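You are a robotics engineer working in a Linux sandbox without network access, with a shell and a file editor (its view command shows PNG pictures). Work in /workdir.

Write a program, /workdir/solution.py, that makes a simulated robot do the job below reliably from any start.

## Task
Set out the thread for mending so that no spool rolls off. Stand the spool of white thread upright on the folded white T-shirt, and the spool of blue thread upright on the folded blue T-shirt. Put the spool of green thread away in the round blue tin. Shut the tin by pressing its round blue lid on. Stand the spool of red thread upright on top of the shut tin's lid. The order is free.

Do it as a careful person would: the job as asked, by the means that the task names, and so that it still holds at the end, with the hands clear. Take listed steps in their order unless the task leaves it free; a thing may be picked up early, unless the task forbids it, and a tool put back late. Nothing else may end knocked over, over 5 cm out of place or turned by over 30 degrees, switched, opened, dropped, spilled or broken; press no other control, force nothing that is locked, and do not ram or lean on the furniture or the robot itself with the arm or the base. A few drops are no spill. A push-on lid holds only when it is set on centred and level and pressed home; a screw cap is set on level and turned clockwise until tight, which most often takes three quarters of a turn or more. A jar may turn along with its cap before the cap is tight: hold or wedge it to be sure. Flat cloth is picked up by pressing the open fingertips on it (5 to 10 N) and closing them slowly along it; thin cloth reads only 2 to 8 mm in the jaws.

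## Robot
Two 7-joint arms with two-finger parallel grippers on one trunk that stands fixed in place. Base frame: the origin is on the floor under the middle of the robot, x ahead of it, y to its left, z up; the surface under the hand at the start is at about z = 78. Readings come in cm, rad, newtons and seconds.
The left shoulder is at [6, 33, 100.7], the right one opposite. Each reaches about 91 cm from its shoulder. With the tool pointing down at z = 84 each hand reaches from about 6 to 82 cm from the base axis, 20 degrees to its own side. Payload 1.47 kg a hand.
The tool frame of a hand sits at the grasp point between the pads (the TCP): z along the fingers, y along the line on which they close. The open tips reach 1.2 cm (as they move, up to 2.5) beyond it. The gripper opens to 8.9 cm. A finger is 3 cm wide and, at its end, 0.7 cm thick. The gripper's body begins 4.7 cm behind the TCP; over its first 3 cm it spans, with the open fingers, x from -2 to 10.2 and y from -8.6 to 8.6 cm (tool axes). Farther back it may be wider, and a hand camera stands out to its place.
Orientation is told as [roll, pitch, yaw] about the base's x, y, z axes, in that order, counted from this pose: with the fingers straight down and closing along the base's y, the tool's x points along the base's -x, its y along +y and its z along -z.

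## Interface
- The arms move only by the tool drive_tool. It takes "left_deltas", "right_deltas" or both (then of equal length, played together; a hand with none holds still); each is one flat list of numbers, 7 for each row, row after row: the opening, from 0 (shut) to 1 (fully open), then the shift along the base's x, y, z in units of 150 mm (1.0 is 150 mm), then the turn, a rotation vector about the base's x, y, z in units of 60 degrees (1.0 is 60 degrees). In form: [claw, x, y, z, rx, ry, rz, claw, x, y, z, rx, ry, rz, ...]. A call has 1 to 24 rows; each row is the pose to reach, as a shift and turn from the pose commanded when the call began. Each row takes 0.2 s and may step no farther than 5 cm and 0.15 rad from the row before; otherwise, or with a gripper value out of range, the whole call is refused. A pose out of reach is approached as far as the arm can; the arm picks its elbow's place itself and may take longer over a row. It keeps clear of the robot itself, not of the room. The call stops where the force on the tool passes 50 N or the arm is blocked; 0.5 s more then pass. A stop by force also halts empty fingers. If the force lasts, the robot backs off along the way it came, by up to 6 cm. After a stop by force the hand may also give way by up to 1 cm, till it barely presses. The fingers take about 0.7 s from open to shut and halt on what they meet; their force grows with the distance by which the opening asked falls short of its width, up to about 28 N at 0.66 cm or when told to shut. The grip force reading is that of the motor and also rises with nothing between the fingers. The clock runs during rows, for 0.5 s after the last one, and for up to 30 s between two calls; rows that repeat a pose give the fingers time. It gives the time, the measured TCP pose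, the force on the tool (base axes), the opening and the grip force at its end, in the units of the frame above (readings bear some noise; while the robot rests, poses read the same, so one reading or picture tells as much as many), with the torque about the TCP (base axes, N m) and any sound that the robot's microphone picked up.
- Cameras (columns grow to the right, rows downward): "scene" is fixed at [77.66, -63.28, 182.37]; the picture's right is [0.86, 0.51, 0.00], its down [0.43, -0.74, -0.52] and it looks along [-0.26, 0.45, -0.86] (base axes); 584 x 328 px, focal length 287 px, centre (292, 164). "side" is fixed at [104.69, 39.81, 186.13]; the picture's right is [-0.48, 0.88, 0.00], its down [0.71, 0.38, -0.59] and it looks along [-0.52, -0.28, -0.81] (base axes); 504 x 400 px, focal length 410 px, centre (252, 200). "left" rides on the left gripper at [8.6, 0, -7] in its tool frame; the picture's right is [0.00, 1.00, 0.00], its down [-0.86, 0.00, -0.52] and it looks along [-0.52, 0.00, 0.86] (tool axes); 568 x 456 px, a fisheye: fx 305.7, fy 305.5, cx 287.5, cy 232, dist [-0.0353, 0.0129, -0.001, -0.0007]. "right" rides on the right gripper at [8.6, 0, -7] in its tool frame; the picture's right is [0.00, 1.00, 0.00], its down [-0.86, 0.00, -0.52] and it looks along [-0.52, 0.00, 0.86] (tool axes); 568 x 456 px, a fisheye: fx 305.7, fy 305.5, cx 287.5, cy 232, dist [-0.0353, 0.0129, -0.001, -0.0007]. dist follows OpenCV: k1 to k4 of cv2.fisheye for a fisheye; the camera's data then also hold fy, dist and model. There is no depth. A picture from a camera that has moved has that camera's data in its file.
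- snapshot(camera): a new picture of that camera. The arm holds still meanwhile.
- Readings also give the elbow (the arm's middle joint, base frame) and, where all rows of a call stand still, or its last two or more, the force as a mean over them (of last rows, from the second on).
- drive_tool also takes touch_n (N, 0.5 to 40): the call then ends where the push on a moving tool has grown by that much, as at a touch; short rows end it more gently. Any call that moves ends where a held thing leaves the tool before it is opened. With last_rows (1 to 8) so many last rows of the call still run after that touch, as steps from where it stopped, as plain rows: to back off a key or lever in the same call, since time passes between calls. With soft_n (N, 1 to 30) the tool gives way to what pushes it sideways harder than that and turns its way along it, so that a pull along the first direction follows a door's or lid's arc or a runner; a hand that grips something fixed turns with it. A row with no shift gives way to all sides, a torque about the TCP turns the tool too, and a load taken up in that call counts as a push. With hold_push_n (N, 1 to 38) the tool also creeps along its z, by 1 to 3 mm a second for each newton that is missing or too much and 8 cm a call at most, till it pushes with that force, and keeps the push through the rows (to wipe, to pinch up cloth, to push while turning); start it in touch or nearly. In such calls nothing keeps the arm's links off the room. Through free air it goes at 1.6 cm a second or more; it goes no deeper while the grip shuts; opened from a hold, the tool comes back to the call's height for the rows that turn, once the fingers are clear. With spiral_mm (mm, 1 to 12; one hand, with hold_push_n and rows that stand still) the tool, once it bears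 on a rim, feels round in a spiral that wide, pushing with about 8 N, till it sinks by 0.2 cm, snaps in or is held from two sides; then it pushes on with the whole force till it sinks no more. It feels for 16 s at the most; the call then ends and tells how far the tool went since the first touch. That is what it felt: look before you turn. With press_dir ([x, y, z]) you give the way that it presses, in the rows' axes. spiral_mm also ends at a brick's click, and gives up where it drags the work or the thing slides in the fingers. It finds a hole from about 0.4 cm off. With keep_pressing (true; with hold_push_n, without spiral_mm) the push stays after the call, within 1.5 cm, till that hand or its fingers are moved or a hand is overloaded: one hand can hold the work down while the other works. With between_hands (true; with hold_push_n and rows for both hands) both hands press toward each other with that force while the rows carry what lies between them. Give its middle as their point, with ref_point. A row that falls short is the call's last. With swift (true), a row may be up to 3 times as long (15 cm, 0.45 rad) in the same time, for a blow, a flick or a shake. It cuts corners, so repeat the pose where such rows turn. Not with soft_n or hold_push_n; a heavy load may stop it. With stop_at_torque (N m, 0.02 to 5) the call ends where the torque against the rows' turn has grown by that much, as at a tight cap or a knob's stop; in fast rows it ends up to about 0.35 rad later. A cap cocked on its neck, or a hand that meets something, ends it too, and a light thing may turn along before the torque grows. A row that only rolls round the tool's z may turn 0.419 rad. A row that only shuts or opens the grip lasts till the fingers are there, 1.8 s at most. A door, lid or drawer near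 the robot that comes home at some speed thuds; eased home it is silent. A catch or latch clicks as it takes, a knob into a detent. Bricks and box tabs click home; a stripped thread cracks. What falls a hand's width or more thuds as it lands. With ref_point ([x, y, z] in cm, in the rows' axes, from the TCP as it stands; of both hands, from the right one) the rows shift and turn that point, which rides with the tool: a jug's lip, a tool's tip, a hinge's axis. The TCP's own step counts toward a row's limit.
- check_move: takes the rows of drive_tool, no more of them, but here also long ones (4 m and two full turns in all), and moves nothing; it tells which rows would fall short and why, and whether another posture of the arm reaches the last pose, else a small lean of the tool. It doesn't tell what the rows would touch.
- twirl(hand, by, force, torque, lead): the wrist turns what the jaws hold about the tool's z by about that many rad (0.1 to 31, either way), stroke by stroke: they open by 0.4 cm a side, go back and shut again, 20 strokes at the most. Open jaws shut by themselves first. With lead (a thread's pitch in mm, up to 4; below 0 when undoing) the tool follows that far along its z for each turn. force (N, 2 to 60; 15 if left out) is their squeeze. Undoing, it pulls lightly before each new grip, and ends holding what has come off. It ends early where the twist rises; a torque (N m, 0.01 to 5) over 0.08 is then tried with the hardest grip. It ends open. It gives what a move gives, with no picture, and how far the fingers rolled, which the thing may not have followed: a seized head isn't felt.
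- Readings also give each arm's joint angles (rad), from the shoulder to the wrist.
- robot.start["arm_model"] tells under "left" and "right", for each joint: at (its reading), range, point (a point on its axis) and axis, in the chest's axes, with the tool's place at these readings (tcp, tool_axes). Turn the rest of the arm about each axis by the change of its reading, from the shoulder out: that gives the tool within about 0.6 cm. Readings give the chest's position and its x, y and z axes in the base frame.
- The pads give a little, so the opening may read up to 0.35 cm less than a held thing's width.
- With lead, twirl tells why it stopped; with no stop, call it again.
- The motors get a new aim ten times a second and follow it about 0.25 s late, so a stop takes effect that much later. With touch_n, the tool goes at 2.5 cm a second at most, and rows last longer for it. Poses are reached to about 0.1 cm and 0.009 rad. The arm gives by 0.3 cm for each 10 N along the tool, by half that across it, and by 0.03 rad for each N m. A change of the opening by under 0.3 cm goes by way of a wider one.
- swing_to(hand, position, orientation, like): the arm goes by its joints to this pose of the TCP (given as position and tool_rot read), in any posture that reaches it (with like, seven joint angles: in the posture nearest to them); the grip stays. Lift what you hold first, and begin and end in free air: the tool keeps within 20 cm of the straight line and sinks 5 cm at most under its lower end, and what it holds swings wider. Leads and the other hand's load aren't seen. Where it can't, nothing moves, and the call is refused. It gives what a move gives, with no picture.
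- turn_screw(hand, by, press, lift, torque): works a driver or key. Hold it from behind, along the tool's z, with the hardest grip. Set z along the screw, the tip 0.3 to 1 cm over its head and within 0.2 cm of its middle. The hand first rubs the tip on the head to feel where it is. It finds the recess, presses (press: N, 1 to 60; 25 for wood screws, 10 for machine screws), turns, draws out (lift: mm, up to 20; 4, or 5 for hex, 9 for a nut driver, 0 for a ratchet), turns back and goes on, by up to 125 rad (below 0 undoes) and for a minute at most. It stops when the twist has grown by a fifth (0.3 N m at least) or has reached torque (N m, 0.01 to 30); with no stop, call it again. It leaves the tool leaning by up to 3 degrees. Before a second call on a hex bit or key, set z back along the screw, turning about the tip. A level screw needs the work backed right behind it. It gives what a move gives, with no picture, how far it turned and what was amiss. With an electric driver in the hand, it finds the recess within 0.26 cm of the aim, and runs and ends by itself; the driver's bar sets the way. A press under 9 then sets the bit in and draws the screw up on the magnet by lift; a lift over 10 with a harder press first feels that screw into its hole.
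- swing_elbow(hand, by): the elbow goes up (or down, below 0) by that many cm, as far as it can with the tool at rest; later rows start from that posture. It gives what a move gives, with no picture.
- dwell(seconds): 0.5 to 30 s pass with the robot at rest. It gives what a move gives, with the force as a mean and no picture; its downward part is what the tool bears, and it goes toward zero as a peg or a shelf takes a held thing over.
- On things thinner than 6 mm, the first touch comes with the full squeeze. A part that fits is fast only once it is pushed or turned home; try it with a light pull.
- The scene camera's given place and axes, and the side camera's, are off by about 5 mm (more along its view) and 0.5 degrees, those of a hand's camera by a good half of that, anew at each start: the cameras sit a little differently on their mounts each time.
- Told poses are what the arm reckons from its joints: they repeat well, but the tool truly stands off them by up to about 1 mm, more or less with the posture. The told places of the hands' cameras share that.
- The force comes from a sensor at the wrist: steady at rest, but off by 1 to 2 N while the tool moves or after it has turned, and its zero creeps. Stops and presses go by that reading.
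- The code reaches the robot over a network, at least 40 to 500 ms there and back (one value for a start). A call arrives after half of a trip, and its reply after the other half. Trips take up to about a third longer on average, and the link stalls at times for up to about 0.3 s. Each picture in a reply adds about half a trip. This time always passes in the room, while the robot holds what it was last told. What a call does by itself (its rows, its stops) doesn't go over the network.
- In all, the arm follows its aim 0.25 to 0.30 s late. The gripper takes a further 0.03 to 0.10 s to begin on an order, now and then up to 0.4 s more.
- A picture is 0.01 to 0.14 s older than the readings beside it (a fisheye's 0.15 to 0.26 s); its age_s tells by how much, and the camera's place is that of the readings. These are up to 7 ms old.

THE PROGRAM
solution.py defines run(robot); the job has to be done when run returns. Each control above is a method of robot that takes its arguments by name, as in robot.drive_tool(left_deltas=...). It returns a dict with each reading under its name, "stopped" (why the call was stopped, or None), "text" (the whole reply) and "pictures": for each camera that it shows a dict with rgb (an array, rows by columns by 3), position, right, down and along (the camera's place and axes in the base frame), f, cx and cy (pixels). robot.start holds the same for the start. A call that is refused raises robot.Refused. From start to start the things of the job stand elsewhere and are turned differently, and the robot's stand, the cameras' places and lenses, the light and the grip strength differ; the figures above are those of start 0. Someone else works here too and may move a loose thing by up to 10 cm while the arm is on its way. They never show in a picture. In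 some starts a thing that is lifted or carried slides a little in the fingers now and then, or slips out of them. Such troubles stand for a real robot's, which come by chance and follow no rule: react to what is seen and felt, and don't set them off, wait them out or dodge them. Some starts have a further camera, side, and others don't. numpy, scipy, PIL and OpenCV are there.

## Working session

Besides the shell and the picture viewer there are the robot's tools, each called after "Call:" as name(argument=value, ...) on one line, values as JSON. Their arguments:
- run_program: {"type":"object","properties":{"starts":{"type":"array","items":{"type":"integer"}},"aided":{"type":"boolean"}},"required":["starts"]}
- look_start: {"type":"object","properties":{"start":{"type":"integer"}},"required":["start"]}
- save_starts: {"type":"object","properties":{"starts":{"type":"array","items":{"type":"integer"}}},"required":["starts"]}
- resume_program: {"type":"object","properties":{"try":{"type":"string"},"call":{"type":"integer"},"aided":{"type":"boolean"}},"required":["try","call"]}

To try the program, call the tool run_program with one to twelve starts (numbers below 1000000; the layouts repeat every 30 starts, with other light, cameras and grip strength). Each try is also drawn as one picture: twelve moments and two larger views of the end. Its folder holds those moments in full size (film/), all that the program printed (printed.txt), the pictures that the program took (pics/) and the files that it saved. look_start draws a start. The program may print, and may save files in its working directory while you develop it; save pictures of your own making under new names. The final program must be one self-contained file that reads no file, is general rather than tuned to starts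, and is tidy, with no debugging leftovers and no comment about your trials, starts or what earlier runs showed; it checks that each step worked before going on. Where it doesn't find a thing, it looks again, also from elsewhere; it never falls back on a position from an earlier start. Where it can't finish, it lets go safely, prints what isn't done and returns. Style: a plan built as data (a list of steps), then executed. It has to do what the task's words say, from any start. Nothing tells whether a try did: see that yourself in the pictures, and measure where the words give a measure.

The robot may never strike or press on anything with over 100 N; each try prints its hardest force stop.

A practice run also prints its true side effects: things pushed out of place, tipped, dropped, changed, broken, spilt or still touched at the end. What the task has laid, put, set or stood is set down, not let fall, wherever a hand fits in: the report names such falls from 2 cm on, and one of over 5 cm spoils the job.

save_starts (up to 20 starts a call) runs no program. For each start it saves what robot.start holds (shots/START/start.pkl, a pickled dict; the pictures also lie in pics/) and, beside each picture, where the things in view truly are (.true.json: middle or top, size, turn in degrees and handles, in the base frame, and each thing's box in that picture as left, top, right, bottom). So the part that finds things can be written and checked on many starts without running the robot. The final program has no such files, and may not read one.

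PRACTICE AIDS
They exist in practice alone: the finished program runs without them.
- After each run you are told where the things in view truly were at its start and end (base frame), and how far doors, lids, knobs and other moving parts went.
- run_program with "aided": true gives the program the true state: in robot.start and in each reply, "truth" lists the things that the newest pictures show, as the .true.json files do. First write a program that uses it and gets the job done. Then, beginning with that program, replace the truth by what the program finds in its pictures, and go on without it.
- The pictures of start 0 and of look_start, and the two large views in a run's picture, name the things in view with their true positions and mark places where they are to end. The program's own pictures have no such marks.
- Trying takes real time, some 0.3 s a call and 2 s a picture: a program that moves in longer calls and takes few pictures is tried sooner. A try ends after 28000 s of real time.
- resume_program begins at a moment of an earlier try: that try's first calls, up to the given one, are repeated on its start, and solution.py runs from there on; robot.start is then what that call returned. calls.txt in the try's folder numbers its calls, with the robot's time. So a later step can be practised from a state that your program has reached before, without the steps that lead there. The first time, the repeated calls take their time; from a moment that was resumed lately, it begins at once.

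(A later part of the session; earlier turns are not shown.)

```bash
        for other in self.hands:
            if other is not hand:
                other.go_high(*ASIDE)
        return hand

    def travel(self, hand, pose):
        """Brings a hand to above a pose: briskly when empty, gently and low when it carries something."""
        if hand.grip is None:
            hand.travel(pose, self.scene.heights(), margin=5.5, step=2.6)
        elif hand.grip.thing == "lid":
            hand.travel(pose, self.scene.heights(without="lid"), margin=1.6, step=1.6)
        else:
            hand.travel(pose, self.scene.heights(), margin=3.0, step=1.6)

    def hover(self, hand, pose):
        """Brings the empty hand to a pose and takes a picture."""
        pose = hand.capped(pose)
        if apart(hand.position, pose.position) > 1.5 or abs(hand.pose.yaw - pose.yaw) + abs(hand.pose.lean - pose.lean) > 0.2:
            self.travel(hand, pose)
        hand.sink_to(pose)
        return hand.look()

    def take(self, hand, grip):
        """Comes down round a thing and shuts the fingers on it."""
        if hand.feel_to(grip.pose):
            if hand.position[2] > grip.pose.position[2] + 1.0:
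                raise Trouble(f"the fingers met something over the {grip.thing}")
            grip.pose = grip.pose.at_z(hand.position[2] + 0.8)
            hand.move(grip.pose)
        hand.grip = grip
        hand.set_opening(0.0)
        hand.check_grip()

    def set_down(self, hand, pose):
        """Lowers the held thing till it bears on something, opens the fingers and draws them up."""
        if hand.position[2] > pose.position[2] + 4.0:
            hand.sink_to(pose.raised(3.5))
        touched = hand.feel_to(pose.raised(-1.0), step=0.25)
        hand.check_grip()
        if not touched:
            raise Trouble(f"there is nothing under the {hand.grip.thing}")
        self.release(hand)

    def release(self, hand):
        span, hand.grip = hand.grip.span, None
        hand.set_opening(span + RELEASE_GAP)
        hand.move(hand.pose.raised(3.0), step=0.8)

    def free_hands(self):
        """Sets down what a hand still holds, where it took it if it can, and parks both hands."""
        for hand in self.hands:
            if hand.grip and hand.width > 1.0:
                hand.grip.span = hand.width
                try:
                    self.travel(hand, hand.grip.pose)
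                    self.set_down(hand, hand.grip.pose)
                except Trouble:
                    if hand.grip and hand.width > 1.0:
                        hand.feel_to(hand.pose.at_z(TABLE_Z))
            if hand.grip:
                self.last_seen[hand.grip.thing.split()[0]] = hand.position
                self.release(hand)
        for hand in sorted(self.hands, key=lambda hand: hand.position[2]):
            hand.go_high(*PARK)

    # -------- spools

    def choose_move(self, spool, target, any_end):
        """How to get a spool to its target; if it lies or is too far from it, first to a free place."""
        def on_target(hand):
            return scene.places_for(target)

        def on_the_way(hand):
            last = min(self.hands, key=lambda other: apart(other.shoulder, on_target(other)[0]))
            return [place for place in scene.free_places(spool)
                    if all(apart(h.shoulder, place) < EASY_REACH for h in (hand, last))][:10]

        scene = self.scene
        chooser = Chooser(scene, spool.colour, spool)
        ways = [(on_the_way, True), (on_the_way, False)][:1 if spool.upright else 2]
        if target and (spool.upright or target == "tin"):
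            ways.insert(0, (on_target, spool.upright))
        for places_for, stand in ways:
            move = chooser.best_move(self.hands, spool, places_for, stand, any_end)
            if move:
                return *move, places_for is on_target
        return None

    def approach_spool(self, colour, target):
        """Brings a hand close over a spool that two looks have shown in the same place; gives the move, or None."""
        for attempt in range(6):
            if colour not in self.scene.spools:
                self.search(colour)
            spool = self.scene.spools[colour]
            move = self.choose_move(spool, target, attempt > 2)
            if move is None:
                return None
            hand, grip = move[:2]
            self.use(hand).opening = grip.opening
            for height in (8.5, 4.6):
                if not self.sees_spool(self.hover(hand, grip.pose.raised(height)), colour, spool.centre):
                    break
                seen = self.scene.spools[colour]
                shift, alike = seen.centre - spool.centre, seen.axis @ spool.axis
                needs_hole = grip.upright and attempt <= 2
                if np.linalg.norm(shift) > 0.9 or (alike if needs_hole else abs(alike)) < 0.98:
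                    break
                spool = seen
                grip.move_by(shift)
            else:
                if Chooser(self.scene, colour, spool).room(hand, grip.pose, grip.opening) > 0.0:
                    return move
        raise Trouble(f"the {colour} spool doesn't keep its place")

    def aim_spool(self, hand, target, places):
        """Carries the held spool over a place, following a tin that has moved; gives the pose for setting it down."""
        scene = self.scene
        for _ in range(4):
            chooser = Chooser(scene, None, Sighting(places[0], UP, 1.0))
            pose = chooser.best_put(hand, hand.grip, places)[1]
            if pose is None:
                break
            if apart(hand.position, pose.position) < 1.0 and abs(hand.pose.yaw - pose.yaw) < 0.1:
                return pose
            self.travel(hand, pose.raised(3.0))
            if target not in ("tin", "lid"):
                return pose
            view = hand.look()
            if not (scene.note_tin([view]) if target == "tin" else scene.note_lid([view], scene.lid.centre)):
                raise Trouble(f"the {target} is not where it was")
            places = sorted(scene.places_for(target), key=lambda place: apart(place, hand.position))[:1]
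        raise Trouble(f"there is no way to set the {hand.grip.thing} down")

    def move_spool(self, colour, target):
        """Takes a spool to its target, or a stage toward it; tells whether it is seen on the target afterwards."""
        scene = self.scene
        move = self.approach_spool(colour, target)
        if move is None:
            if scene.is_on(target, scene.spools[colour]):
                return True
            raise Trouble(f"no hand can take the {colour} spool where it is")
        hand, grip, places, direct = move
        self.take(hand, grip)
        del scene.spools[colour]
        pose = self.aim_spool(hand, target if direct else None, places)
        self.set_down(hand, pose)
        hand.move(hand.capped(pose.raised(8.5)))
        if pose.lean > 0.5:
            hand.move(hand.capped(Pose(hand.position + 2.0 * UP, pose.yaw)))
        return self.sees_spool(hand.look(), colour, pose.position) and scene.is_on(target, scene.spools[colour])

    def place_spool(self, step):
        return self.move_spool(step.name, step.target)

    def check_spools(self, step):
        """Looks closely at the standing spools that the survey didn't show."""
        for other in PLAN:
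            if other.name in step.after and other.name not in self.in_sight:
                place = self.scene.spools[other.name].centre
                if not (self.sees_spool(self.look_over(place), other.name, place)
                        and self.scene.is_on(other.target, self.scene.spools[other.name])):
                    self.done.discard(other.name)
        return self.done.issuperset(step.after)

    # -------- the lid

    def take_lid(self, choose):
        """Takes the lid by its knob once two looks have shown it in the same place; choose() gives hand and grip."""
        scene = self.scene
        for _ in range(6):
            hand, grip = choose()
            self.use(hand).opening = grip.opening
            for height in (6.0, 3.0):
                lid = scene.lid
                if not scene.note_lid([self.hover(hand, grip.pose.raised(height))], lid.centre):
                    raise Trouble("the lid is not where it was")
                shift = scene.lid.centre - lid.centre
                if np.linalg.norm(shift) > 0.9 or scene.lid.axis @ lid.axis < 0.998:
                    break
                grip.move_by(shift)
            else:
                tare = hand.push
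                self.take(hand, grip)
                return hand, tare
        raise Trouble("the lid doesn't keep its place")

    def lid_is_fast(self, hand, tare):
        """Pulls the lid up a little: if it is fast, the tin's weight hangs on it, and it is set back."""
        pose = hand.pose
        hand.move(pose.raised(0.8), step=0.2)
        hand.hold_still(4)
        if tare - hand.push < LID_WEIGHT + 0.8:
            return False
        hand.feel_to(pose.raised(-0.3), step=0.15)
        return True

    def lay_lid_flat(self):
        """Takes a lid that rests on or against something and lays it back on the table; tells if it was shut."""
        def choose():
            lid, chooser = scene.lid, Chooser(scene, None, scene.lid)
            downhill, tilt = np.arctan2(lid.axis[1], lid.axis[0]), np.arccos(lid.axis[2])
            options = []
            for hand in self.hands:
                turns = [LEAST_TURN] * 2 if lid.upright else [hand.turn_for(lid.centre, downhill + a) for a in (0, np.pi)]
                for turn, lean in zip(turns, (tilt, -tilt)):
                    grip = knob_grip(lid, hand.yaw_at(lid.centre, turn), lean, lean)
                    if LEAST_TURN <= turn <= MOST_TURN and hand.reaches(Pose(scene.lid_place + 4.0 * UP, 0.0)):
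                        options.append((hand.spare_reach(grip.pose.raised(10.0)) - 2.0 * turn, hand, grip))
            if not options:
                raise Trouble("no hand can take the lid where it is")
            return max(options, key=itemgetter(0))[1:]

        scene = self.scene
        hand, tare = self.take_lid(choose)
        if scene.lid.upright and self.lid_is_fast(hand, tare):
            self.release(hand)
            return True
        places = raster(1.0, scene.lid_place, 6.0).reshape(-1, 3)
        headroom = Terrain(scene.heights(without="lid"), LID_RADIUS + 0.8).headroom(places[:, None])
        place = places[(headroom - 0.05 * apart(places, scene.lid_place)).argmax()]
        pose = hand.grip.put_pose(at_height(place, LOOSE_LID_Z), hand.yaw_at(place))
        hand.move(hand.capped(hand.pose.raised(5.0)), step=0.8)
        self.travel(hand, pose.raised(2.0))
        self.set_down(hand, pose)
        return False

    def press_lid_on(self):
        """Measures the tin, fetches the lid, sets it on and presses it home; tells whether it is fast."""
        def choose():
            for lean in REACHING_LEANS:
                for hand in sorted(self.hands, key=lambda hand: apart(hand.shoulder, scene.tin + scene.lid.centre)):
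                    yaw = hand.side * max(hand.side * hand.yaw_at(place) for place in (scene.lid.centre, scene.tin))
                    grip = knob_grip(scene.lid, yaw, lean)
                    if hand.reaches(grip.pose) and hand.reaches(grip.put_pose(scene.tin - 2.0 * UP, yaw)):
                        return hand, grip
            raise Trouble("no hand reaches both the lid and the tin")

        scene = self.scene
        hand, grip = choose()
        self.use(hand).opening = grip.opening
        self.measure_tin(hand, grip.pose)
        hand, tare = self.take_lid(choose)
        if not scene.lid_lies_flat:
            raise Trouble("the lid doesn't lie flat")
        grip = hand.grip
        home = grip.put_pose(at_height(scene.tin, SHUT_LID_Z), grip.pose.yaw)
        self.travel(hand, home.raised(LID_HEIGHT + 1.2))
        expected = hand.position + at_height(scene.tin, SHUT_LID_Z) - home.position
        held = fit_circle(hand.look(), expected, LID_RADIUS, LID_HEIGHT)
        home = home._replace(position=home.position + (expected - held) * [1, 1, 0])
        hand.move(home.at_z(hand.position[2]), step=0.5)
        hand.sounds = ""
        hand.feel_to(home.raised(-0.6), step=0.25, force=4.0)
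        hand.check_grip()
        if hand.position[2] - home.position[2] > 0.7 + max(expected[2] - held[2], 0.0):
            raise Trouble("the lid doesn't go down over the rim")
        for force in (16.0, 28.0):
            hand.hold_still(6, hold_push_n=force, press_dir=[0.0, 0.0, -1.0])
            if "snap" in hand.sounds:
                break
        else:
            if not self.lid_is_fast(hand, tare):
                raise Trouble("the lid doesn't snap on")
        self.release(hand)
        return True

    def measure_tin(self, hand, like):
        """Measures the rim from right above it, and makes sure that the green spool alone is inside."""
        scene = self.scene
        for _ in range(4):
            before = scene.tin
            view = self.hover(hand, like._replace(position=before + 6.0 * UP))
            if not scene.note_tin([view]):
                raise Trouble("the tin is not where it was")
            if apart(before, scene.tin) < 1.0:
                break
        self.sees_spool(view, "green", scene.tin)
        if [colour for colour, spool in scene.spools.items() if scene.is_on("tin", spool)] != ["green"]:
            raise Trouble("the tin doesn't hold the green spool alone")

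    def shut_tin(self, step):
        """Shuts the tin, or clears the way for that; tells whether it is shut."""
        scene = self.scene
        for colour, spool in scene.spools.items():
            if scene.lid_lies_flat and apart(spool.centre, scene.lid.centre) < LID_RADIUS:
                self.move_spool(colour, None)
                return False
        scene.shut = self.press_lid_on() if scene.lid_lies_flat else self.lay_lid_flat()
        return scene.shut


@dataclass(frozen=True)
class Step:
    """One step of the plan; its action tells whether the step now holds."""
    name: str
    words: str
    action: Callable
    target: str = None
    after: tuple = ()


PLAN = [
    Step("white", "stand the white spool on the white shirt", Job.place_spool, target="white"),
    Step("blue", "stand the blue spool on the blue shirt", Job.place_spool, target="blue"),
    Step("green", "put the green spool in the tin", Job.place_spool, target="tin"),
    Step("lid", "press the lid on the tin", Job.shut_tin, after=("green",)),
    Step("red", "stand the red spool on the shut tin's lid", Job.place_spool, target="lid", after=("lid",)),
    Step("check", "see that the spools still stand", Job.check_spools, after=("white", "blue", "red")),
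]


def run(robot):
    job = Job(robot)
    troubles = Counter()
    for _ in range(MOST_ROUNDS):
        step = None
        try:
            job.survey()
            ready = [s for s in PLAN
                     if s.name not in job.done and job.done.issuperset(s.after) and troubles[s] < MOST_TROUBLES]
            if not ready:
                break
            step = min(ready, key=lambda s: troubles[s] // 2)
            if step.action(job, step):
                job.done.add(step.name)
        except (Trouble, robot.Refused) as trouble:
            print(f"Trouble while trying to {step.words if step else 'survey the table'}: {trouble}")
            troubles[step] += 1
            if troubles[None] >= MOST_TROUBLES:
                break
    try:
        job.free_hands()
    except (Trouble, robot.Refused) as trouble:
        print(f"Trouble while parking the hands: {trouble}")
    undone = [step.words for step in PLAN if step.name not in job.done]
    print("Not done: " + "; ".join(undone) if undone else "All done.")
E
python3 - <<'E'
s=open('/workdir/src/a_head.py').read()
s=s.replace('''from dataclasses import dataclass, field
from functools import cached_property
from itertools import product
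''','''from collections import Counter
from dataclasses import dataclass
from functools import cache, cached_property
from itertools import product
from operator import itemgetter
from typing import Callable, NamedTuple
''')
s=s.replace('''LOOSE_LID_Z, SHUT_LID_Z = TABLE_Z + LID_HEIGHT, RIM_Z + 0.25
''','''LOOSE_LID_Z, SHUT_LID_Z, LID_WEIGHT = TABLE_Z + LID_HEIGHT, RIM_Z + 0.25, 1.2
COLOURS = {"white", "blue", "green", "red"}
''')
s=s.replace('''PARK_SPOT, PARK_YAW = (36.0, 24.0, 113.0), 0.1
ASIDE_SPOT, ASIDE_YAW = (30.0, 44.0, 110.0), 0.8
SAFE_Z = 97.0
''','''EASY_REACH, SAFE_Z, RELEASE_GAP = 62.0, 97.0, 2.6

# How far the last joint may be wound, counted from the direction in which the arm points.
LEAST_TURN, SIDEWAYS_TURN, MOST_TURN = 0.65, 1.6, 5.6
HANDY_TURNS = LEAST_TURN + np.arange(24) * np.pi / 24

# Leans that lengthen the reach, and the one at which a lying spool is taken to be stood up.
REACHING_LEANS, RAISING_LEAN = (0.0, -0.12, -0.24, -0.34), -0.55

# High spots and yaws of the left hand; the right hand's are mirrored.
PARK, ASIDE = ((36.0, 24.0, 113.0), 0.1), ((30.0, 44.0, 110.0), 0.8)
OTHER_OUTLOOKS = [((46.0, 4.0, 110.0), 0.1), ((46.0, 40.0, 112.0), 0.85)]

MOST_ROUNDS, MOST_TROUBLES = 36, 6
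''')
s=s.replace('''def at_height(xy, z):''','''def wrapped(angle, period=2 * np.pi):
    return (angle + period / 2) % period - period / 2


def at_height(xy, z):''')
open('/workdir/src/a_head.py','w').write(s)
s=open('/workdir/src/d_job.py').read()
s=s.replace('''    def put_pose(self, centre, yaw):''','''    def move_by(self, shift):
        self.pose = self.pose._replace(position=self.pose.position + shift)
        self.centre, self.body = self.centre + shift, self.body + shift

    def put_pose(self, centre, yaw):''')
open('/workdir/src/d_job.py','w').write(s)
s=open('/workdir/src/z_debug.py').read()
a=s.index('_view = Hand.view'); b=s.index('_truth = _Spy.truth')
s=s[:a]+'''_look = Hand.look
def _saved_look(self):
    v = _look(self)
    T = self.robot.__dict__.get('last_truth')
    pickle.dump((self.robot.last_picture[self.name], v.tcp, v.rotation, v.width, self.mount_error, T), open('view_%03d_%s.pkl' % (self.robot.n, self.name), 'wb'))
    return v
Hand.look = _saved_look
def _logged(cls, name, show):
    f = getattr(cls, name)
    def g(self, *a, **k):
        t0 = _time.process_time(); r = f(self, *a, **k)
        print(name, '%.1fs' % (_time.process_time() - t0), show(self, r, *a))
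        return r
    setattr(cls, name, g)
_sg = lambda s: s and '%s%s%s%.2f' % (s.colour or '', s.centre, '' if s.upright else s.axis, s.score)
_logged(Scene, 'note_spools', lambda s, r, *a: ' '.join(_sg(s.spools[c]) for c in r) + ' unnamed ' + ' '.join(map(_sg, s.unnamed)))
_logged(Scene, 'note_lid', lambda s, r, *a: r and _sg(s.lid))
_logged(Scene, 'note_tin', lambda s, r, *a: r and s.tin)
_logged(Scene, 'note_shirts', lambda s, r, *a: [c.mean(0) for c in s.shirts.values()])
_logged(Job, 'choose_move', lambda s, r, *a: r and (r[0].name, r[1].pose.position, round(r[0].turn_for(r[1].centre, r[1].pose.yaw), 2), r[1].pose.lean, r[1].opening, r[1].upright, r[2][0], r[3]))
_logged(Job, 'lid_is_fast', lambda s, r, *a: r)
'''+s[b:]
s=s.replace("            s.truth(rep)\n            return rep","            s.truth(rep)\n            if name == 'snapshot': s.last_picture = rep['pictures']\n            return rep")
s=s.replace("line[:150]","line.replace('Trouble while trying to ','T: ')[:170]")
s=s.replace("        _run(spy)","        if '_prelude' in globals(): _prelude(spy)\n        _run(spy)")
open('/workdir/src/z_debug.py','w').write(s)
E
./build.sh dbg; python3 -m pyflakes solution.py 2>&1 | head; python3 --version
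```

```text
1417 solution.py
python3.13: No module named pyflakes
Python 3.13.15
```

```bash
cd /workdir && ls && wc -l src/* && cat build.sh && cat src/a_head.py
```

```text
base.py
build.sh
dump.py
mont.py
old
pics
runs
sd.py
sd2.py
shots
solution.py
src
start0
t2.py
t3.py
t4.py
t5.py
t6.py
t7.py
t8.py
t_see.py
ts1.py
ts2.py
ts3.py
ts4.py
ts5.py
tv.py
v
   98 src/a_head.py
  502 src/b_see.py
  191 src/c_move.py
  553 src/d_job.py
   49 src/x_probe.py
   73 src/z_debug.py
 1466 total
#!/bin/bash
cd /workdir; cat src/a_head.py src/b_see.py src/c_move.py src/d_job.py > solution.py
[ "$1" = dbg ] && cat src/z_debug.py >> solution.py
python3 -c "import ast;ast.parse(open('solution.py').read())"; wc -l solution.py
"""Sets out four spools of thread: two on folded shirts, one in a tin, one on the shut tin.

PLAN lists the steps. Before each one both hand cameras survey the table; a step that goes wrong is
taken up again from what is then seen. Lengths are in cm, angles in rad and forces in N, in the
robot's base frame unless named otherwise.
"""
from collections import Counter
from dataclasses import dataclass
from functools import cache, cached_property
from itertools import product
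from operator import itemgetter
from typing import Callable, NamedTuple

import cv2
import numpy as np
from scipy import ndimage
from scipy.spatial.transform import Rotation

TABLE_Z = 78.0
WORK_AREA = ((22.0, 86.0), (-72.0, 72.0))
SPOOL_RADIUS, SPOOL_HEIGHT, THREAD_RADIUS, FLANGE_HEIGHT = 1.4, 4.3, 1.2, 0.35
SHIRT_SIZE, SHIRT_Z = (28.0, 33.0), TABLE_Z + 2.0
TIN_RADIUS, TIN_FLOOR_Z, RIM_Z = 9.6, TABLE_Z + 0.4, TABLE_Z + 8.5
LID_RADIUS, LID_HEIGHT, LID_DOME, KNOB_RADIUS, KNOB_HEIGHT = 9.82, 1.65, 0.2, 1.1, 1.75
LOOSE_LID_Z, SHUT_LID_Z, LID_WEIGHT = TABLE_Z + LID_HEIGHT, RIM_Z + 0.25, 1.2
COLOURS = {"white", "blue", "green", "red"}

UP = np.array([0.0, 0.0, 1.0])
TOOL_DOWN = np.diag([-1.0, 1.0, -1.0])
FULL_WIDTH, FINGER_WIDTH, FINGER_THICKNESS = 8.9, 3.0, 0.8
ARM_LENGTH, WRIST_LENGTH, WRIST_OFFSET = 64.7, 24.7, 7.6
EASY_REACH, SAFE_Z, RELEASE_GAP = 62.0, 97.0, 2.6

# How far the last joint may be wound, counted from the direction in which the arm points.
LEAST_TURN, SIDEWAYS_TURN, MOST_TURN = 0.65, 1.6, 5.6
HANDY_TURNS = LEAST_TURN + np.arange(24) * np.pi / 24

# Leans that lengthen the reach, and the one at which a lying spool is taken to be stood up.
REACHING_LEANS, RAISING_LEAN = (0.0, -0.12, -0.24, -0.34), -0.55

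# High spots and yaws of the left hand; the right hand's are mirrored.
PARK, ASIDE = ((36.0, 24.0, 113.0), 0.1), ((30.0, 44.0, 110.0), 0.8)
OTHER_OUTLOOKS = [((46.0, 4.0, 110.0), 0.1), ((46.0, 40.0, 112.0), 0.85)]

MOST_ROUNDS, MOST_TROUBLES = 36, 6


class Trouble(Exception):
    """A step went otherwise than planned; it is taken up again after a fresh look."""


def unit(v):
    return v / np.maximum(np.linalg.norm(v, axis=-1, keepdims=True), 1e-9)


def wrapped(angle, period=2 * np.pi):
    return (angle + period / 2) % period - period / 2


def at_height(xy, z):
    return np.array([xy[0], xy[1], z], float)


def apart(a, b):
    """The level distance between places."""
    return np.linalg.norm(np.asarray(a)[..., :2] - np.asarray(b)[..., :2], axis=-1)


def spokes(count):
    """Level unit vectors spread evenly round a circle."""
    angles = 2 * np.pi * np.arange(count) / count
    return np.stack([np.cos(angles), np.sin(angles), np.zeros(count)], -1)


def raster(cell, around=None, radius=0.0):
    """Places on the table in a square raster, over the whole work area or round one place."""
    spans = WORK_AREA if around is None else [(c - radius, c + radius) for c in around[:2]]
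    x, y = np.meshgrid(*(np.arange(a, b, cell) for a, b in spans), indexing="ij")
    return np.dstack([x, y, np.full(x.shape, TABLE_Z)])


def inset(corners, places):
    """How far places lie inside a convex polygon whose corners run anticlockwise."""
    sides = unit(np.roll(corners, -1, axis=0) - corners)
    offsets = np.asarray(places)[..., None, :2] - corners
    return (sides[:, 0] * offsets[..., 1] - sides[:, 1] * offsets[..., 0]).min(-1)


def tip_reach(width):
    """How far the fingertips stand beyond the TCP at this opening."""
    return 2.45 - 1.35 * (width / FULL_WIDTH) ** 3


def tool_rotation(yaw, lean):
    """The tool turned by yaw and leaning about its closing line; a lean below 0 lowers the camera's side."""
    return Rotation.from_euler("xyz", [0.0, lean, yaw]).as_matrix() @ TOOL_DOWN
```

```bash
cd /workdir && cat src/b_see.py
```

```text
# ---------------------------------------------------------------- seeing

CLOSE, FAR = 28.0, 66.0


def arc(radius, height, first, last, count):
    """Points and tangents of an arc about a round thing's axis; at 0 degrees it faces the camera."""
    return [[(radius * np.cos(a), radius * np.sin(a), height), (-np.sin(a), np.cos(a), 0.0)]
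            for a in np.radians(np.linspace(first, last, count))]


SPOOL_OUTLINE = np.array(
    arc(SPOOL_RADIUS, SPOOL_HEIGHT / 2, 100, 260, 9)
    + arc(SPOOL_RADIUS, -SPOOL_HEIGHT / 2, -70, 70, 7)
    + arc(SPOOL_RADIUS, SPOOL_HEIGHT / 2 - FLANGE_HEIGHT, -65, 65, 7)
    + arc(THREAD_RADIUS, FLANGE_HEIGHT - SPOOL_HEIGHT / 2, -50, 50, 5)
    + [[(0.0, side * THREAD_RADIUS, height), UP] for side in (-1, 1) for height in np.linspace(-1.3, 1.0, 5)])
LID_OUTLINE = np.array(
    arc(LID_RADIUS, 0.0, 85, 275, 26) + arc(LID_RADIUS, -LID_HEIGHT, -70, 70, 18)
    + arc(KNOB_RADIUS, KNOB_HEIGHT, 90, 270, 6))
RIM_OUTLINE = np.array(arc(TIN_RADIUS, 0.0, 0, 351, 40))


@dataclass
class Sighting:
    """A round thing's middle and axis, and how well a picture bears them out."""
    centre: np.ndarray
    axis: np.ndarray
    score: float
    colour: str = None

    @property
    def upright(self):
        return self.axis[2] > 0.9999


def tones(rgb):
    """Logarithmic colours, in which contrasts don't depend on the light's strength."""
    return np.log(rgb + 12.0)


def whiteness(rgb):
    return tones(rgb).min(-1)


def blueness(rgb):
    other = rgb[..., :2].max(-1)
    return (rgb[..., 2] - other) / (rgb[..., 2] + other + 12.0)


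class View:
    """A picture from a hand's fisheye camera, with the hand's own parts masked."""

    def __init__(self, picture, tcp, rotation, width, mount_error=(0.0, 0.0, 0.0)):
        self.tcp, self.rotation, self.width = tcp, rotation, width
        self.rgb = cv2.GaussianBlur(np.asarray(picture["rgb"], np.float32), (0, 0), 0.7)
        self.origin = np.asarray(picture["position"], float) + rotation @ mount_error
        self.axes = np.array([picture[k] for k in ("right", "down", "along")], float)
        self.focal = np.float32([picture["f"], picture.get("fy", picture["f"])])
        self.centre = np.float32([picture["cx"], picture["cy"]])
        self.bend = np.float32([*picture["dist"][::-1], 1.0])

    @cached_property
    def free(self):
        """Which pixels show the room and not the hand."""
        rows, columns = self.rgb.shape[:2]
        v, u = np.mgrid[:rows, :columns]
        free = (np.hypot(u - self.centre[0], v - self.centre[1]) < 1.02 * self.focal[0]).astype(np.uint8)
        free[int(0.89 * rows):] = 0
        inner, tip = self.width / 2 - 0.15, tip_reach(self.width) + 0.25
        finger = [(inner, tip), (inner + 1.1, tip), (inner + 2.0, -1.0), (inner, -3.0), (inner + 2.0, -3.0)]
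        link = [(inner, -1.0), (inner + 2.0, -1.0), (inner + 4.5, -3.2), (inner + 4.5, -5.0), (inner, -5.0)]
        for part, side in product((finger, link), (-1, 1)):
            corners = np.array([(x, side * y, z) for x in (-1.7, 1.7) for y, z in part])
            hull = cv2.convexHull(self.project(self.tcp + corners @ self.rotation.T).astype(np.int32))
            cv2.fillConvexPoly(free, hull, 0)
        return free

    @cached_property
    def edges(self):
        """Each pixel's edge direction as a doubled angle, of length near 1 where it stands out of the grain."""
        down, right = np.gradient(tones(self.rgb), axis=(0, 1))
        xx, yy, xy = (cv2.GaussianBlur(p.sum(-1), (0, 0), 0.8) for p in (right * right, down * down, right * down))
        grain = np.percentile((xx + yy)[self.free > 0], 30) + 1e-6
        weight = ndimage.binary_erosion(self.free, iterations=2) / (xx + yy + 2 * grain)
        return np.dstack([weight * (xx - yy), weight * 2 * xy]).astype(np.float32)

    @cached_property
    def white_level(self):
        return np.percentile(whiteness(self.rgb), 99.5)

    def project(self, points):
        x, y, z = np.tensordot(self.axes, points - self.origin, (1, -1)).astype(np.float32)
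        off_axis = np.maximum(np.sqrt(x * x + y * y), 1e-9)
        angle = np.minimum(np.arctan2(off_axis, z), 1.4)
        scale = angle * np.polyval(self.bend, angle * angle) / off_axis
        return np.stack([x * scale * self.focal[0] + self.centre[0], y * scale * self.focal[1] + self.centre[1]], -1)

    def sample(self, points):
        """The colours at an array of points, and which of the points are in sight."""
        pixels = self.project(points).reshape(-1, points.shape[-2], 2)
        colours = cv2.remap(self.rgb, pixels, None, cv2.INTER_LINEAR, borderMode=cv2.BORDER_REPLICATE)
        seen = cv2.remap(self.free, pixels, None, cv2.INTER_NEAREST) > 0
        return colours.reshape(points.shape), seen.reshape(points.shape[:-1])

    def frames(self, centres, axes):
        """For round things: the radius that faces the camera, the one across it, and the axis' nearer end."""
        sight = self.origin - centres
        along = (axes * sight).sum(-1, keepdims=True)
        facing, axes = unit(sight - along * axes), np.where(along < 0, -axes, axes)
        return np.stack([facing, np.cross(axes, facing), axes], -2)

    def agreement(self, outline, centres, axes):
        """How well the edges follow an outline at each of many poses, up to 1; straight edges don't count."""
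        frames = self.frames(centres, axes)
        points = centres[:, None] + outline[:, 0] @ frames
        pixels = self.project(points)
        x, y = np.moveaxis(self.project(points + 0.05 * outline[:, 1] @ frames) - pixels, -1, 0)
        expected = np.dstack([y * y - x * x, -2 * x * y]) / (x * x + y * y + 1e-9)[..., None]
        expected -= expected.mean(1, keepdims=True)
        found = cv2.remap(self.edges, pixels, None, cv2.INTER_LINEAR)
        return (found * expected).sum((1, 2)) / ((expected ** 2).sum((1, 2)) + 1e-6)

    def search(self, outline, centres, axes, count):
        """The poses, out of those given, that agree best with the edges; one for each place."""
        centres, axes = (a.reshape(-1, 3) for a in np.broadcast_arrays(centres, axes))
        scores = np.concatenate([[]] + [self.agreement(outline, centres[i:i + 2000], axes[i:i + 2000])
                                        for i in range(0, len(centres), 2000)])
        found = []
        while len(found) < count and scores.max(initial=0.0) > 0.25:
            best = scores.argmax()
            found.append(Sighting(centres[best], axes[best], scores[best]))
            scores[apart(centres, centres[best]) < 2.0] = 0.0
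        return found

    def settle(self, outline, guess, depth=0.0, tilt=0.0):
        """Refines a pose in ever smaller steps; depth and tilt say how free it is along the sight and to turn."""
        centre, axis, random = guess.centre, guess.axis, np.random.default_rng(0)
        for step in (0.25, 0.2, 0.15, 0.1, 0.06, 0.03):
            shift, slide, turn = (step * random.normal(size=(250, n)) for n in (3, 1, 3))
            centres = centre + shift * [1, 1, 0] + depth * slide * unit(self.origin - centre)
            axes = unit(axis + tilt * turn)
            best = np.argsort(self.agreement(outline, centres, axes))[-8:]
            centre, axis = centres[best].mean(0), unit(axes[best].mean(0))
        return Sighting(centre, axis, self.agreement(outline, centre[None], axis[None])[0])

    def slid_to(self, point, z):
        """The point at height z on the same line of sight."""
        return self.origin + (point - self.origin) * (z - self.origin[2]) / (point[2] - self.origin[2])

    def distance(self, points):
        return np.linalg.norm(points - self.origin, axis=-1)

    def blue_share(self, points):
        """The share of these points that look blue, or None if few of them are in sight."""
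        if len(points) < 20:
            return None
        rgb, seen = self.sample(points)
        return float(np.mean(blueness(rgb)[seen] > 0.15)) if seen.sum() >= 20 else None


def find_mount_error(views):
    """How far a hand's camera sits off its told place (tool axes), from the outline of the black fingers."""
    def outline(width):
        inner, outer, tip, half = width / 2, width / 2 + FINGER_THICKNESS, tip_reach(width), FINGER_WIDTH / 2
        edges = [((half, outer, tip - 0.2), (half, outer, tip - 1.3), (0, 1, 0)),
                 ((half, inner + 0.2, tip), (half, outer - 0.15, tip), (0, 0, 1)),
                 ((half - 0.5, inner, tip), (0.3 - half, inner, tip), (0, -1, 0.6)),
                 ((-half, inner, tip - 0.5), (-half, inner, tip - 3.0), (0, -1, 0))]
        pairs = np.array([(point, outward) for a, b, outward in edges for point in np.linspace(a, b, 6)])
        pairs = np.concatenate([pairs, pairs * [1, -1, 1]])
        return pairs[:, 0], pairs[:, 1]

    def contrast(errors, gap):
        total = 0.0
        for view in views:
            points, outward = outline(view.width)
            inside, outside = (
                tones(view.sample(view.tcp + (points + k * outward - errors[:, None]) @ view.rotation.T)[0].max(-1))
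                for k in (-gap, gap))
            total = total + np.clip(outside - inside, -0.2, 0.8).mean(-1)
        return total

    frame = views[0].axes @ views[0].rotation
    best = np.zeros(3)
    for step in (0.16, 0.04, 0.015):
        across, along = np.arange(-7, 8) * step, np.arange(-7, 8) * 2 * step
        errors = best + np.stack(np.meshgrid(across, across, along), -1).reshape(-1, 3) @ frame
        best = errors[contrast(errors, max(step, 0.05)).argmax()]
    return best


def fit_circle(view, guess, radius, skirt=0.0):
    """The exact centre of a level circle of known radius, or the guess itself if too few edges agree.

    A skirt hangs below the circle: where it faces the camera, its lower edge is the outline.
    """
    rays, centre = spokes(180), guess
    for band in (1.0, 0.5, 0.4):
        offsets = np.arange(-band, band + 1e-6, 0.025)
        base = centre - skirt * (rays @ (view.origin - centre) > radius)[:, None] * UP
        rgb, seen = view.sample(base[:, None] + rays[:, None] * (radius + offsets)[None, :, None])
        pixel = view.distance(centre) / view.focal[0] / 0.025
        slope = ndimage.gaussian_filter1d(tones(rgb), 0.6 * pixel, axis=1, order=1) * pixel
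        energy = ndimage.gaussian_filter((slope ** 2).sum(-1), (0.7, pixel), mode=("wrap", "nearest"))
        best = energy.argmax(1)
        usable = seen.all(1) & (energy.max(1) > 0.012 ** 2) & (best > 0) & (best < len(offsets) - 1)
        if usable.sum() < 40:
            return guess
        found = (radius + offsets[best])[usable]
        terms = np.column_stack([rays[usable, :2], np.ones(usable.sum())])
        picks = np.random.default_rng(0).integers(len(found), size=(200, 3))
        trials = np.einsum("nij,nj->ni", np.linalg.pinv(terms[picks]), found[picks])
        agree = np.abs(trials @ terms.T - found) < max(0.06, 0.025 * pixel)
        agree = agree[agree.sum(1).argmax()]
        dx, dy, size = np.linalg.lstsq(terms[agree], found[agree], rcond=None)[0]
        if abs(size - radius) > 1.5:
            return guess
        centre = view.origin + (centre + [dx, dy, 0.0] - view.origin) * radius / size
    return centre if agree.sum() >= 50 else guess


def best_of(sightings):
    return max((s for s in sightings if s), key=lambda s: s.score, default=None)


def disc_points(view, disc, radius):
    rings = spokes(24)[None] * np.linspace(0.3, 0.9, 6)[:, None, None] * radius
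    return disc.centre + rings.reshape(-1, 3) @ view.frames(disc.centre, disc.axis)


def find_tin(view):
    """The middle of the open tin's rim, or None. The tin is blue outside and bare inside."""
    def is_tin(rim):
        facing = spokes(48)[spokes(48) @ (view.origin - rim.centre) > TIN_RADIUS + 3.0]
        wall = rim.centre + TIN_RADIUS * facing[None] - np.arange(1.5, 7.0)[:, None, None] * UP
        outside, inside = view.blue_share(wall.reshape(-1, 3)), view.blue_share(disc_points(view, rim, TIN_RADIUS))
        return rim.score > 0.48 and inside is not None and inside < 0.15 and (outside is None or outside > 0.25)

    places = raster(0.4) + (RIM_Z - TABLE_Z) * UP
    guesses = view.search(RIM_OUTLINE, places[view.distance(places) < FAR], UP, 4)
    tin = best_of(filter(is_tin, (view.settle(RIM_OUTLINE, guess) for guess in guesses)))
    if tin and view.distance(tin.centre) < CLOSE:
        tin.centre = at_height(fit_circle(view, tin.centre, TIN_RADIUS), RIM_Z)
    return tin


def find_lid(view, centres, axes):
    """The middle and axis of the blue lid's top, sought from the given poses; or None."""
    near = view.distance(centres) < FAR
    guesses = view.search(LID_OUTLINE, centres[near], axes[near], 5)
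    lid = best_of(lid for lid in (view.settle(LID_OUTLINE, guess, 3.0, 0.25) for guess in guesses)
                  if lid.score > 0.48 and (view.blue_share(disc_points(view, lid, LID_RADIUS)) or 0.0) > 0.3)
    if lid is None:
        return None
    close = view.distance(lid.centre) < CLOSE
    level = min((LOOSE_LID_Z, SHUT_LID_Z), key=lambda z: abs(z - lid.centre[2]))
    if np.arccos(lid.axis[2]) < (0.06 if close else 0.2) and abs(lid.centre[2] - level) < (0.8 if close else 1.8):
        centre = fit_circle(view, lid.centre, LID_RADIUS, LID_HEIGHT) if close else view.slid_to(lid.centre, level)
        lid.centre, lid.axis = at_height(centre, level), UP
    return lid


def colour_name(rgb):
    """Names a thread's colour, given as a share of the flange's white."""
    red, green, blue = rgb / rgb.mean()
    leads = {"red": red - max(green, blue), "green": green - max(red, blue), "blue": blue - max(red, green)}
    name = max(leads, key=leads.get)
    if leads[name] > 0.2:
        return name
    return "white" if leads[name] < 0.1 and rgb.mean() > 0.3 else None


def examine_spool(view, spool):
    """Tells whether an outline has a spool's white flanges; names its thread and turns its axis to the hole."""
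    def colours(parts):
        return view.sample(spool.centre + np.array(parts)[:, 0] @ frame)[0]

    frame = view.frames(spool.centre, spool.axis)
    side_on, _, end_on = frame @ unit(view.origin - spool.centre)
    end = SPOOL_HEIGHT / 2
    rims = arc(SPOOL_RADIUS, end - 0.17, -40, 40, 6) + arc(SPOOL_RADIUS, 0.17 - end, -40, 40, 6)
    flange = colours(arc(0.9, end, 0, 330, 12) if end_on > 0.35 else rims)
    white = np.median(flange, axis=0)
    bare = end - FLANGE_HEIGHT - 0.2 - 0.3 * end_on / max(side_on, 0.01)
    if bare > 0.5:
        thread = colours([p for height in np.linspace(-1.2, bare, 5) for p in arc(THREAD_RADIUS, height, -25, 25, 3)])
        spool.colour = colour_name(np.median(thread, axis=0) / np.maximum(white, 1.0))
    if not spool.upright:
        middle = colours(arc(0.1, end, 0, 270, 4) + arc(0.25, end, 0, 315, 8))
        spool.axis = frame[2] if whiteness(middle).min() < whiteness(flange).min() - 0.08 else -frame[2]
    return view.white_level - whiteness(white) < 1.15 and np.ptp(tones(white)) < 0.3


def find_spools(view, floors, support, lying):
    """The spools that stand, or those that lie, over these floor points; support(places) gives floor heights."""
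    rise = SPOOL_RADIUS if lying else SPOOL_HEIGHT / 2
    places = floors + rise * UP
    places = places[(view.distance(places) < FAR) & view.sample(places)[1]]
    spools = []
    for guess in view.search(SPOOL_OUTLINE, places, spokes(24)[:12, None] if lying else UP, 20 if lying else 10):
        levels = support(guess.centre + 2.5 * spokes(8)) + rise
        by_a_step = np.ptp(levels) > 1.0 and view.distance(guess.centre) < CLOSE
        spool = view.settle(SPOOL_OUTLINE, guess, 4.0 * by_a_step, 0.7 * lying)
        if by_a_step:
            z = spool.centre[2]
            z = np.clip(z, levels.min(), levels.max()) if lying else levels[np.abs(levels - z).argmin()]
            spool.centre = view.slid_to(spool.centre, z)
        if spool.score > 0.5 and not (lying and abs(spool.axis[2]) > 0.75) and examine_spool(view, spool):
            spools.append(spool)
    return spools


def find_shirt(view, colour):
    """The corners of the folded shirt of this colour, with a score; or None."""
    def mean(window):
        return cv2.filter2D(cloth, -1, window / window.sum(), borderType=cv2.BORDER_REPLICATE)

    places = raster(1.0) + (SHIRT_Z - TABLE_Z) * UP
    rgb, seen = view.sample(places)
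    if colour == "blue":
        cloth = np.clip(blueness(rgb) / 0.08 - 1.0, 0, 1)
    else:
        white = whiteness(rgb)
        cloth = np.clip((white - np.percentile(white[seen], 40)) / 0.25 - 0.8, 0, 1)
        cloth *= tones(rgb).max(-1) - white < 0.3
    cloth = np.where(seen, cloth, 0.3)
    half = np.array(SHIRT_SIZE) / 2
    offsets = raster(1.0, (0.5, 0.5), 25.5)[..., :2]
    best = None
    for spoke in spokes(60)[:30]:
        axes = np.array([spoke[:2], [-spoke[1], spoke[0]]])
        beyond = (np.abs(offsets @ axes.T) - half).max(-1)
        score = mean(beyond < -0.5) - 0.5 * mean((beyond > 0) & (beyond < 2.0))
        centre = places.reshape(-1, 3)[score.argmax(), :2]
        if score.max() > (best[1] if best else 0.62):
            best = centre + (np.array([(1, 1), (-1, 1), (-1, -1), (1, -1)]) * half) @ axes, score.max()
    return best


# ---------------------------------------------------------------- what is where

class Terrain:
    """The heights of the table and the things on it, each thing widened by a margin."""
    CELL = 0.2

    def __init__(self, heights, margin):
        size = 2 * round(margin / self.CELL) + 1
        self.heights = cv2.dilate(heights, cv2.getStructuringElement(cv2.MORPH_ELLIPSE, (size, size)))

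    def headroom(self, points):
        """How far the lowest of a set of points stands over what is under it."""
        cells = np.rint((points[..., :2] - np.array(WORK_AREA)[:, 0]) / self.CELL).astype(int)
        cells = np.clip(cells, 0, np.array(self.heights.shape) - 1)
        return (points[..., 2] - self.heights[cells[..., 0], cells[..., 1]]).min(-1)


class Scene:
    """What the pictures have shown of the shirts, the tin, its lid and the spools."""

    def __init__(self):
        self.shirts, self.spools, self.unnamed = {}, {}, []
        self.tin = self.lid = self.lid_place = None
        self.shut = False

    def note_shirts(self, views):
        for colour in ("white", "blue"):
            found = [shirt for shirt in (find_shirt(view, colour) for view in views) if shirt]
            if found:
                self.shirts[colour] = max(found, key=lambda shirt: shirt[1])[0]

    def note_tin(self, views):
        """Takes the open tin's place from these views; tells whether they show it."""
        tin = best_of(find_tin(view) for view in views)
        if tin:
            self.tin = tin.centre
        return tin is not None

    def note_lid(self, views, around=None):
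        """Takes the lid's pose from these views; it may lie flat, rest on the tin or lean against it."""
        floors = raster(0.5, around, 14.0).reshape(-1, 3)
        rests = [(floors, LOOSE_LID_Z, 0.0), (floors, SHUT_LID_Z, 0.0)]
        middle = np.zeros(3) if self.tin is None else self.tin
        by_tin = floors[apart(floors, middle) < 24.0]
        rests += [(by_tin, SHUT_LID_Z + 0.5, tilt) for tilt in (0.12, 0.25)]
        rests += [(by_tin, TABLE_Z + LID_RADIUS * np.sin(tilt) + LID_HEIGHT * np.cos(tilt), tilt)
                  for tilt in np.arange(0.15, 1.0, 0.13)]
        centres = np.concatenate([places + (z - TABLE_Z) * UP for places, z, _ in rests])
        axes = np.concatenate([np.cos(tilt) * UP + np.sin(tilt) * unit((places - middle) * [1, 1, 0])
                               for places, _, tilt in rests])
        lid = best_of(find_lid(view, centres, axes) for view in views)
        if lid is None:
            return False
        self.shut = self.shut and lid.centre[2] > RIM_Z - 2.5
        if self.shut:
            lid.centre, lid.axis = at_height(lid.centre, SHUT_LID_Z), UP
            self.tin = at_height(lid.centre, RIM_Z)
        self.lid = lid
        if self.lid_lies_flat:
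            self.lid_place = lid.centre
        return True

    def note_spools(self, views, wanted, around=None):
        """Takes the spools' poses from these views and gives the colours seen; a wanted one may also lie."""
        def seek(lying):
            return [s for view in views for s in find_spools(view, floors, self.support, lying) if self.credible(s)]

        floors = raster(0.4, around, 16.0)
        floors[..., 2] = self.support(floors)
        found = seek(lying=False)
        if not {spool.colour for spool in found if spool.score > 0.74}.issuperset(wanted):
            found += seek(lying=True)
        named, unnamed = {}, []
        for spool in sorted(found, key=lambda s: (s.colour is None, -s.score)):
            if any(apart(spool.centre, other.centre) < 2.4 for other in [*named.values(), *unnamed]):
                continue
            if spool.colour is None:
                unnamed.append(spool)
            elif not (spool.colour == "green" and self.shut):
                named.setdefault(spool.colour, spool)
        self.spools.update(named)
        if around is None:
            self.unnamed = unnamed
        self.unnamed = [s for s in self.unnamed if all(apart(s.centre, n.centre) > 2.4 for n in named.values())]
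        return set(named)

    def credible(self, spool):
        """White things abound, so a white spool needs a clearer outline, except on the plain white shirt."""
        if self.lid and apart(spool.centre, self.lid.centre) < 2.0:
            return False
        if spool.colour not in ("white", None):
            return spool.score > (0.55 if spool.upright else 0.62)
        if "white" in self.shirts and inset(self.shirts["white"], spool.centre) > 1.5:
            return spool.score > (0.52 if spool.upright else 0.6)
        return spool.score > (0.67 if spool.upright else 0.72)

    @property
    def lid_lies_flat(self):
        return self.lid.upright and self.lid.centre[2] < RIM_Z - 2.5

    def support(self, places, with_lid=True):
        """The heights of the surfaces on which a spool would rest at these places."""
        heights = np.full(places.shape[:-1], TABLE_Z, np.float32)
        for corners in self.shirts.values():
            heights[inset(corners, places) > -0.5] = SHIRT_Z
        if self.tin is not None:
            heights[apart(places, self.tin) < TIN_RADIUS] = TIN_FLOOR_Z
        if self.lid and with_lid:
            offsets = (places - self.lid.centre)[..., :2]
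            rises = -offsets @ self.lid.axis[:2] / self.lid.axis[2]
            under = np.hypot(apart(places, self.lid.centre), rises) < LID_RADIUS + 0.1
            heights[under] = (self.lid.centre[2] + LID_DOME + rises)[under]
        return heights

    def heights(self, without=None, surveyed_to=0.0):
        """A raster of the heights that a hand has to clear. Behind the tin and at the sides anything may stand."""
        places = raster(Terrain.CELL)
        heights = self.support(places, with_lid=without != "lid")
        posts = [(spool.centre + along * spool.axis, SPOOL_RADIUS, SPOOL_HEIGHT / 2 if spool.upright else SPOOL_RADIUS)
                 for spool in [*self.spools.values(), *self.unnamed] if without is None or spool.colour != without
                 for along in ([0.0] if spool.upright else [-1.2, 0.0, 1.2])]
        if self.lid and without != "lid":
            posts.append((self.lid.centre + KNOB_HEIGHT * self.lid.axis, KNOB_RADIUS + 0.1, 0.0))
        tops = [(apart(places, centre) < radius, centre[2] + rise) for centre, radius, rise in posts]
        if self.tin is not None:
            tops.append((np.abs(apart(places, self.tin) - TIN_RADIUS + 0.1) < 0.35, RIM_Z))
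            tops.append((places[..., 0] > max(self.tin[0] + 15.0, surveyed_to), TABLE_Z + 14.0))
        for cells, z in tops:
            heights[cells] = np.maximum(heights[cells], z)
        heights[:, [0, -1]] = SAFE_Z
        return heights

    def places_for(self, target):
        """Where on a target a spool's foot may be set."""
        if target == "lid":
            return list(self.lid.centre + LID_DOME * UP + 3.7 * spokes(12))
        if target == "tin":
            return [at_height(self.tin, TIN_FLOOR_Z)]
        return [at_height(self.shirts[target].mean(0), SHIRT_Z)]

    def free_places(self, spool):
        """Flat, open places between and on the shirts, the roomiest first."""
        places = raster(4.0).reshape(-1, 3)
        rings = self.support(places[:, None] + np.concatenate([5.0 * spokes(8), [UP]]))
        places[:, 2] = rings[:, -1]
        hull = cv2.convexHull(np.concatenate([*self.shirts.values()]).astype(np.float32))[:, 0]
        things = [(other.centre, SPOOL_HEIGHT / 2) for other in [*self.spools.values(), *self.unnamed]
                  if other is not spool] + [(self.tin, TIN_RADIUS), (self.lid.centre, LID_RADIUS - 2.0)]
        room = np.min([apart(places, centre) - radius for centre, radius in things], axis=0)
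        merit = np.minimum(room, 12.0) - 0.1 * apart(places, spool.centre)
        usable = (np.ptp(rings, axis=1) < 0.1) & (inset(hull, places) > 6.0) & (room > 4.0)
        return list(places[usable][np.argsort(-merit[usable])])

    def is_on(self, target, spool):
        """Whether a spool is in the tin, or stands well inside the edge of a shirt or of the shut lid."""
        if target == "tin":
            return apart(spool.centre, self.tin) < TIN_RADIUS and spool.centre[2] < RIM_Z
        if target == "lid":
            return self.shut and spool.upright and apart(spool.centre, self.lid.centre) < LID_RADIUS - 2.5
        return spool.upright and inset(self.shirts[target], spool.centre) > 3.0
```

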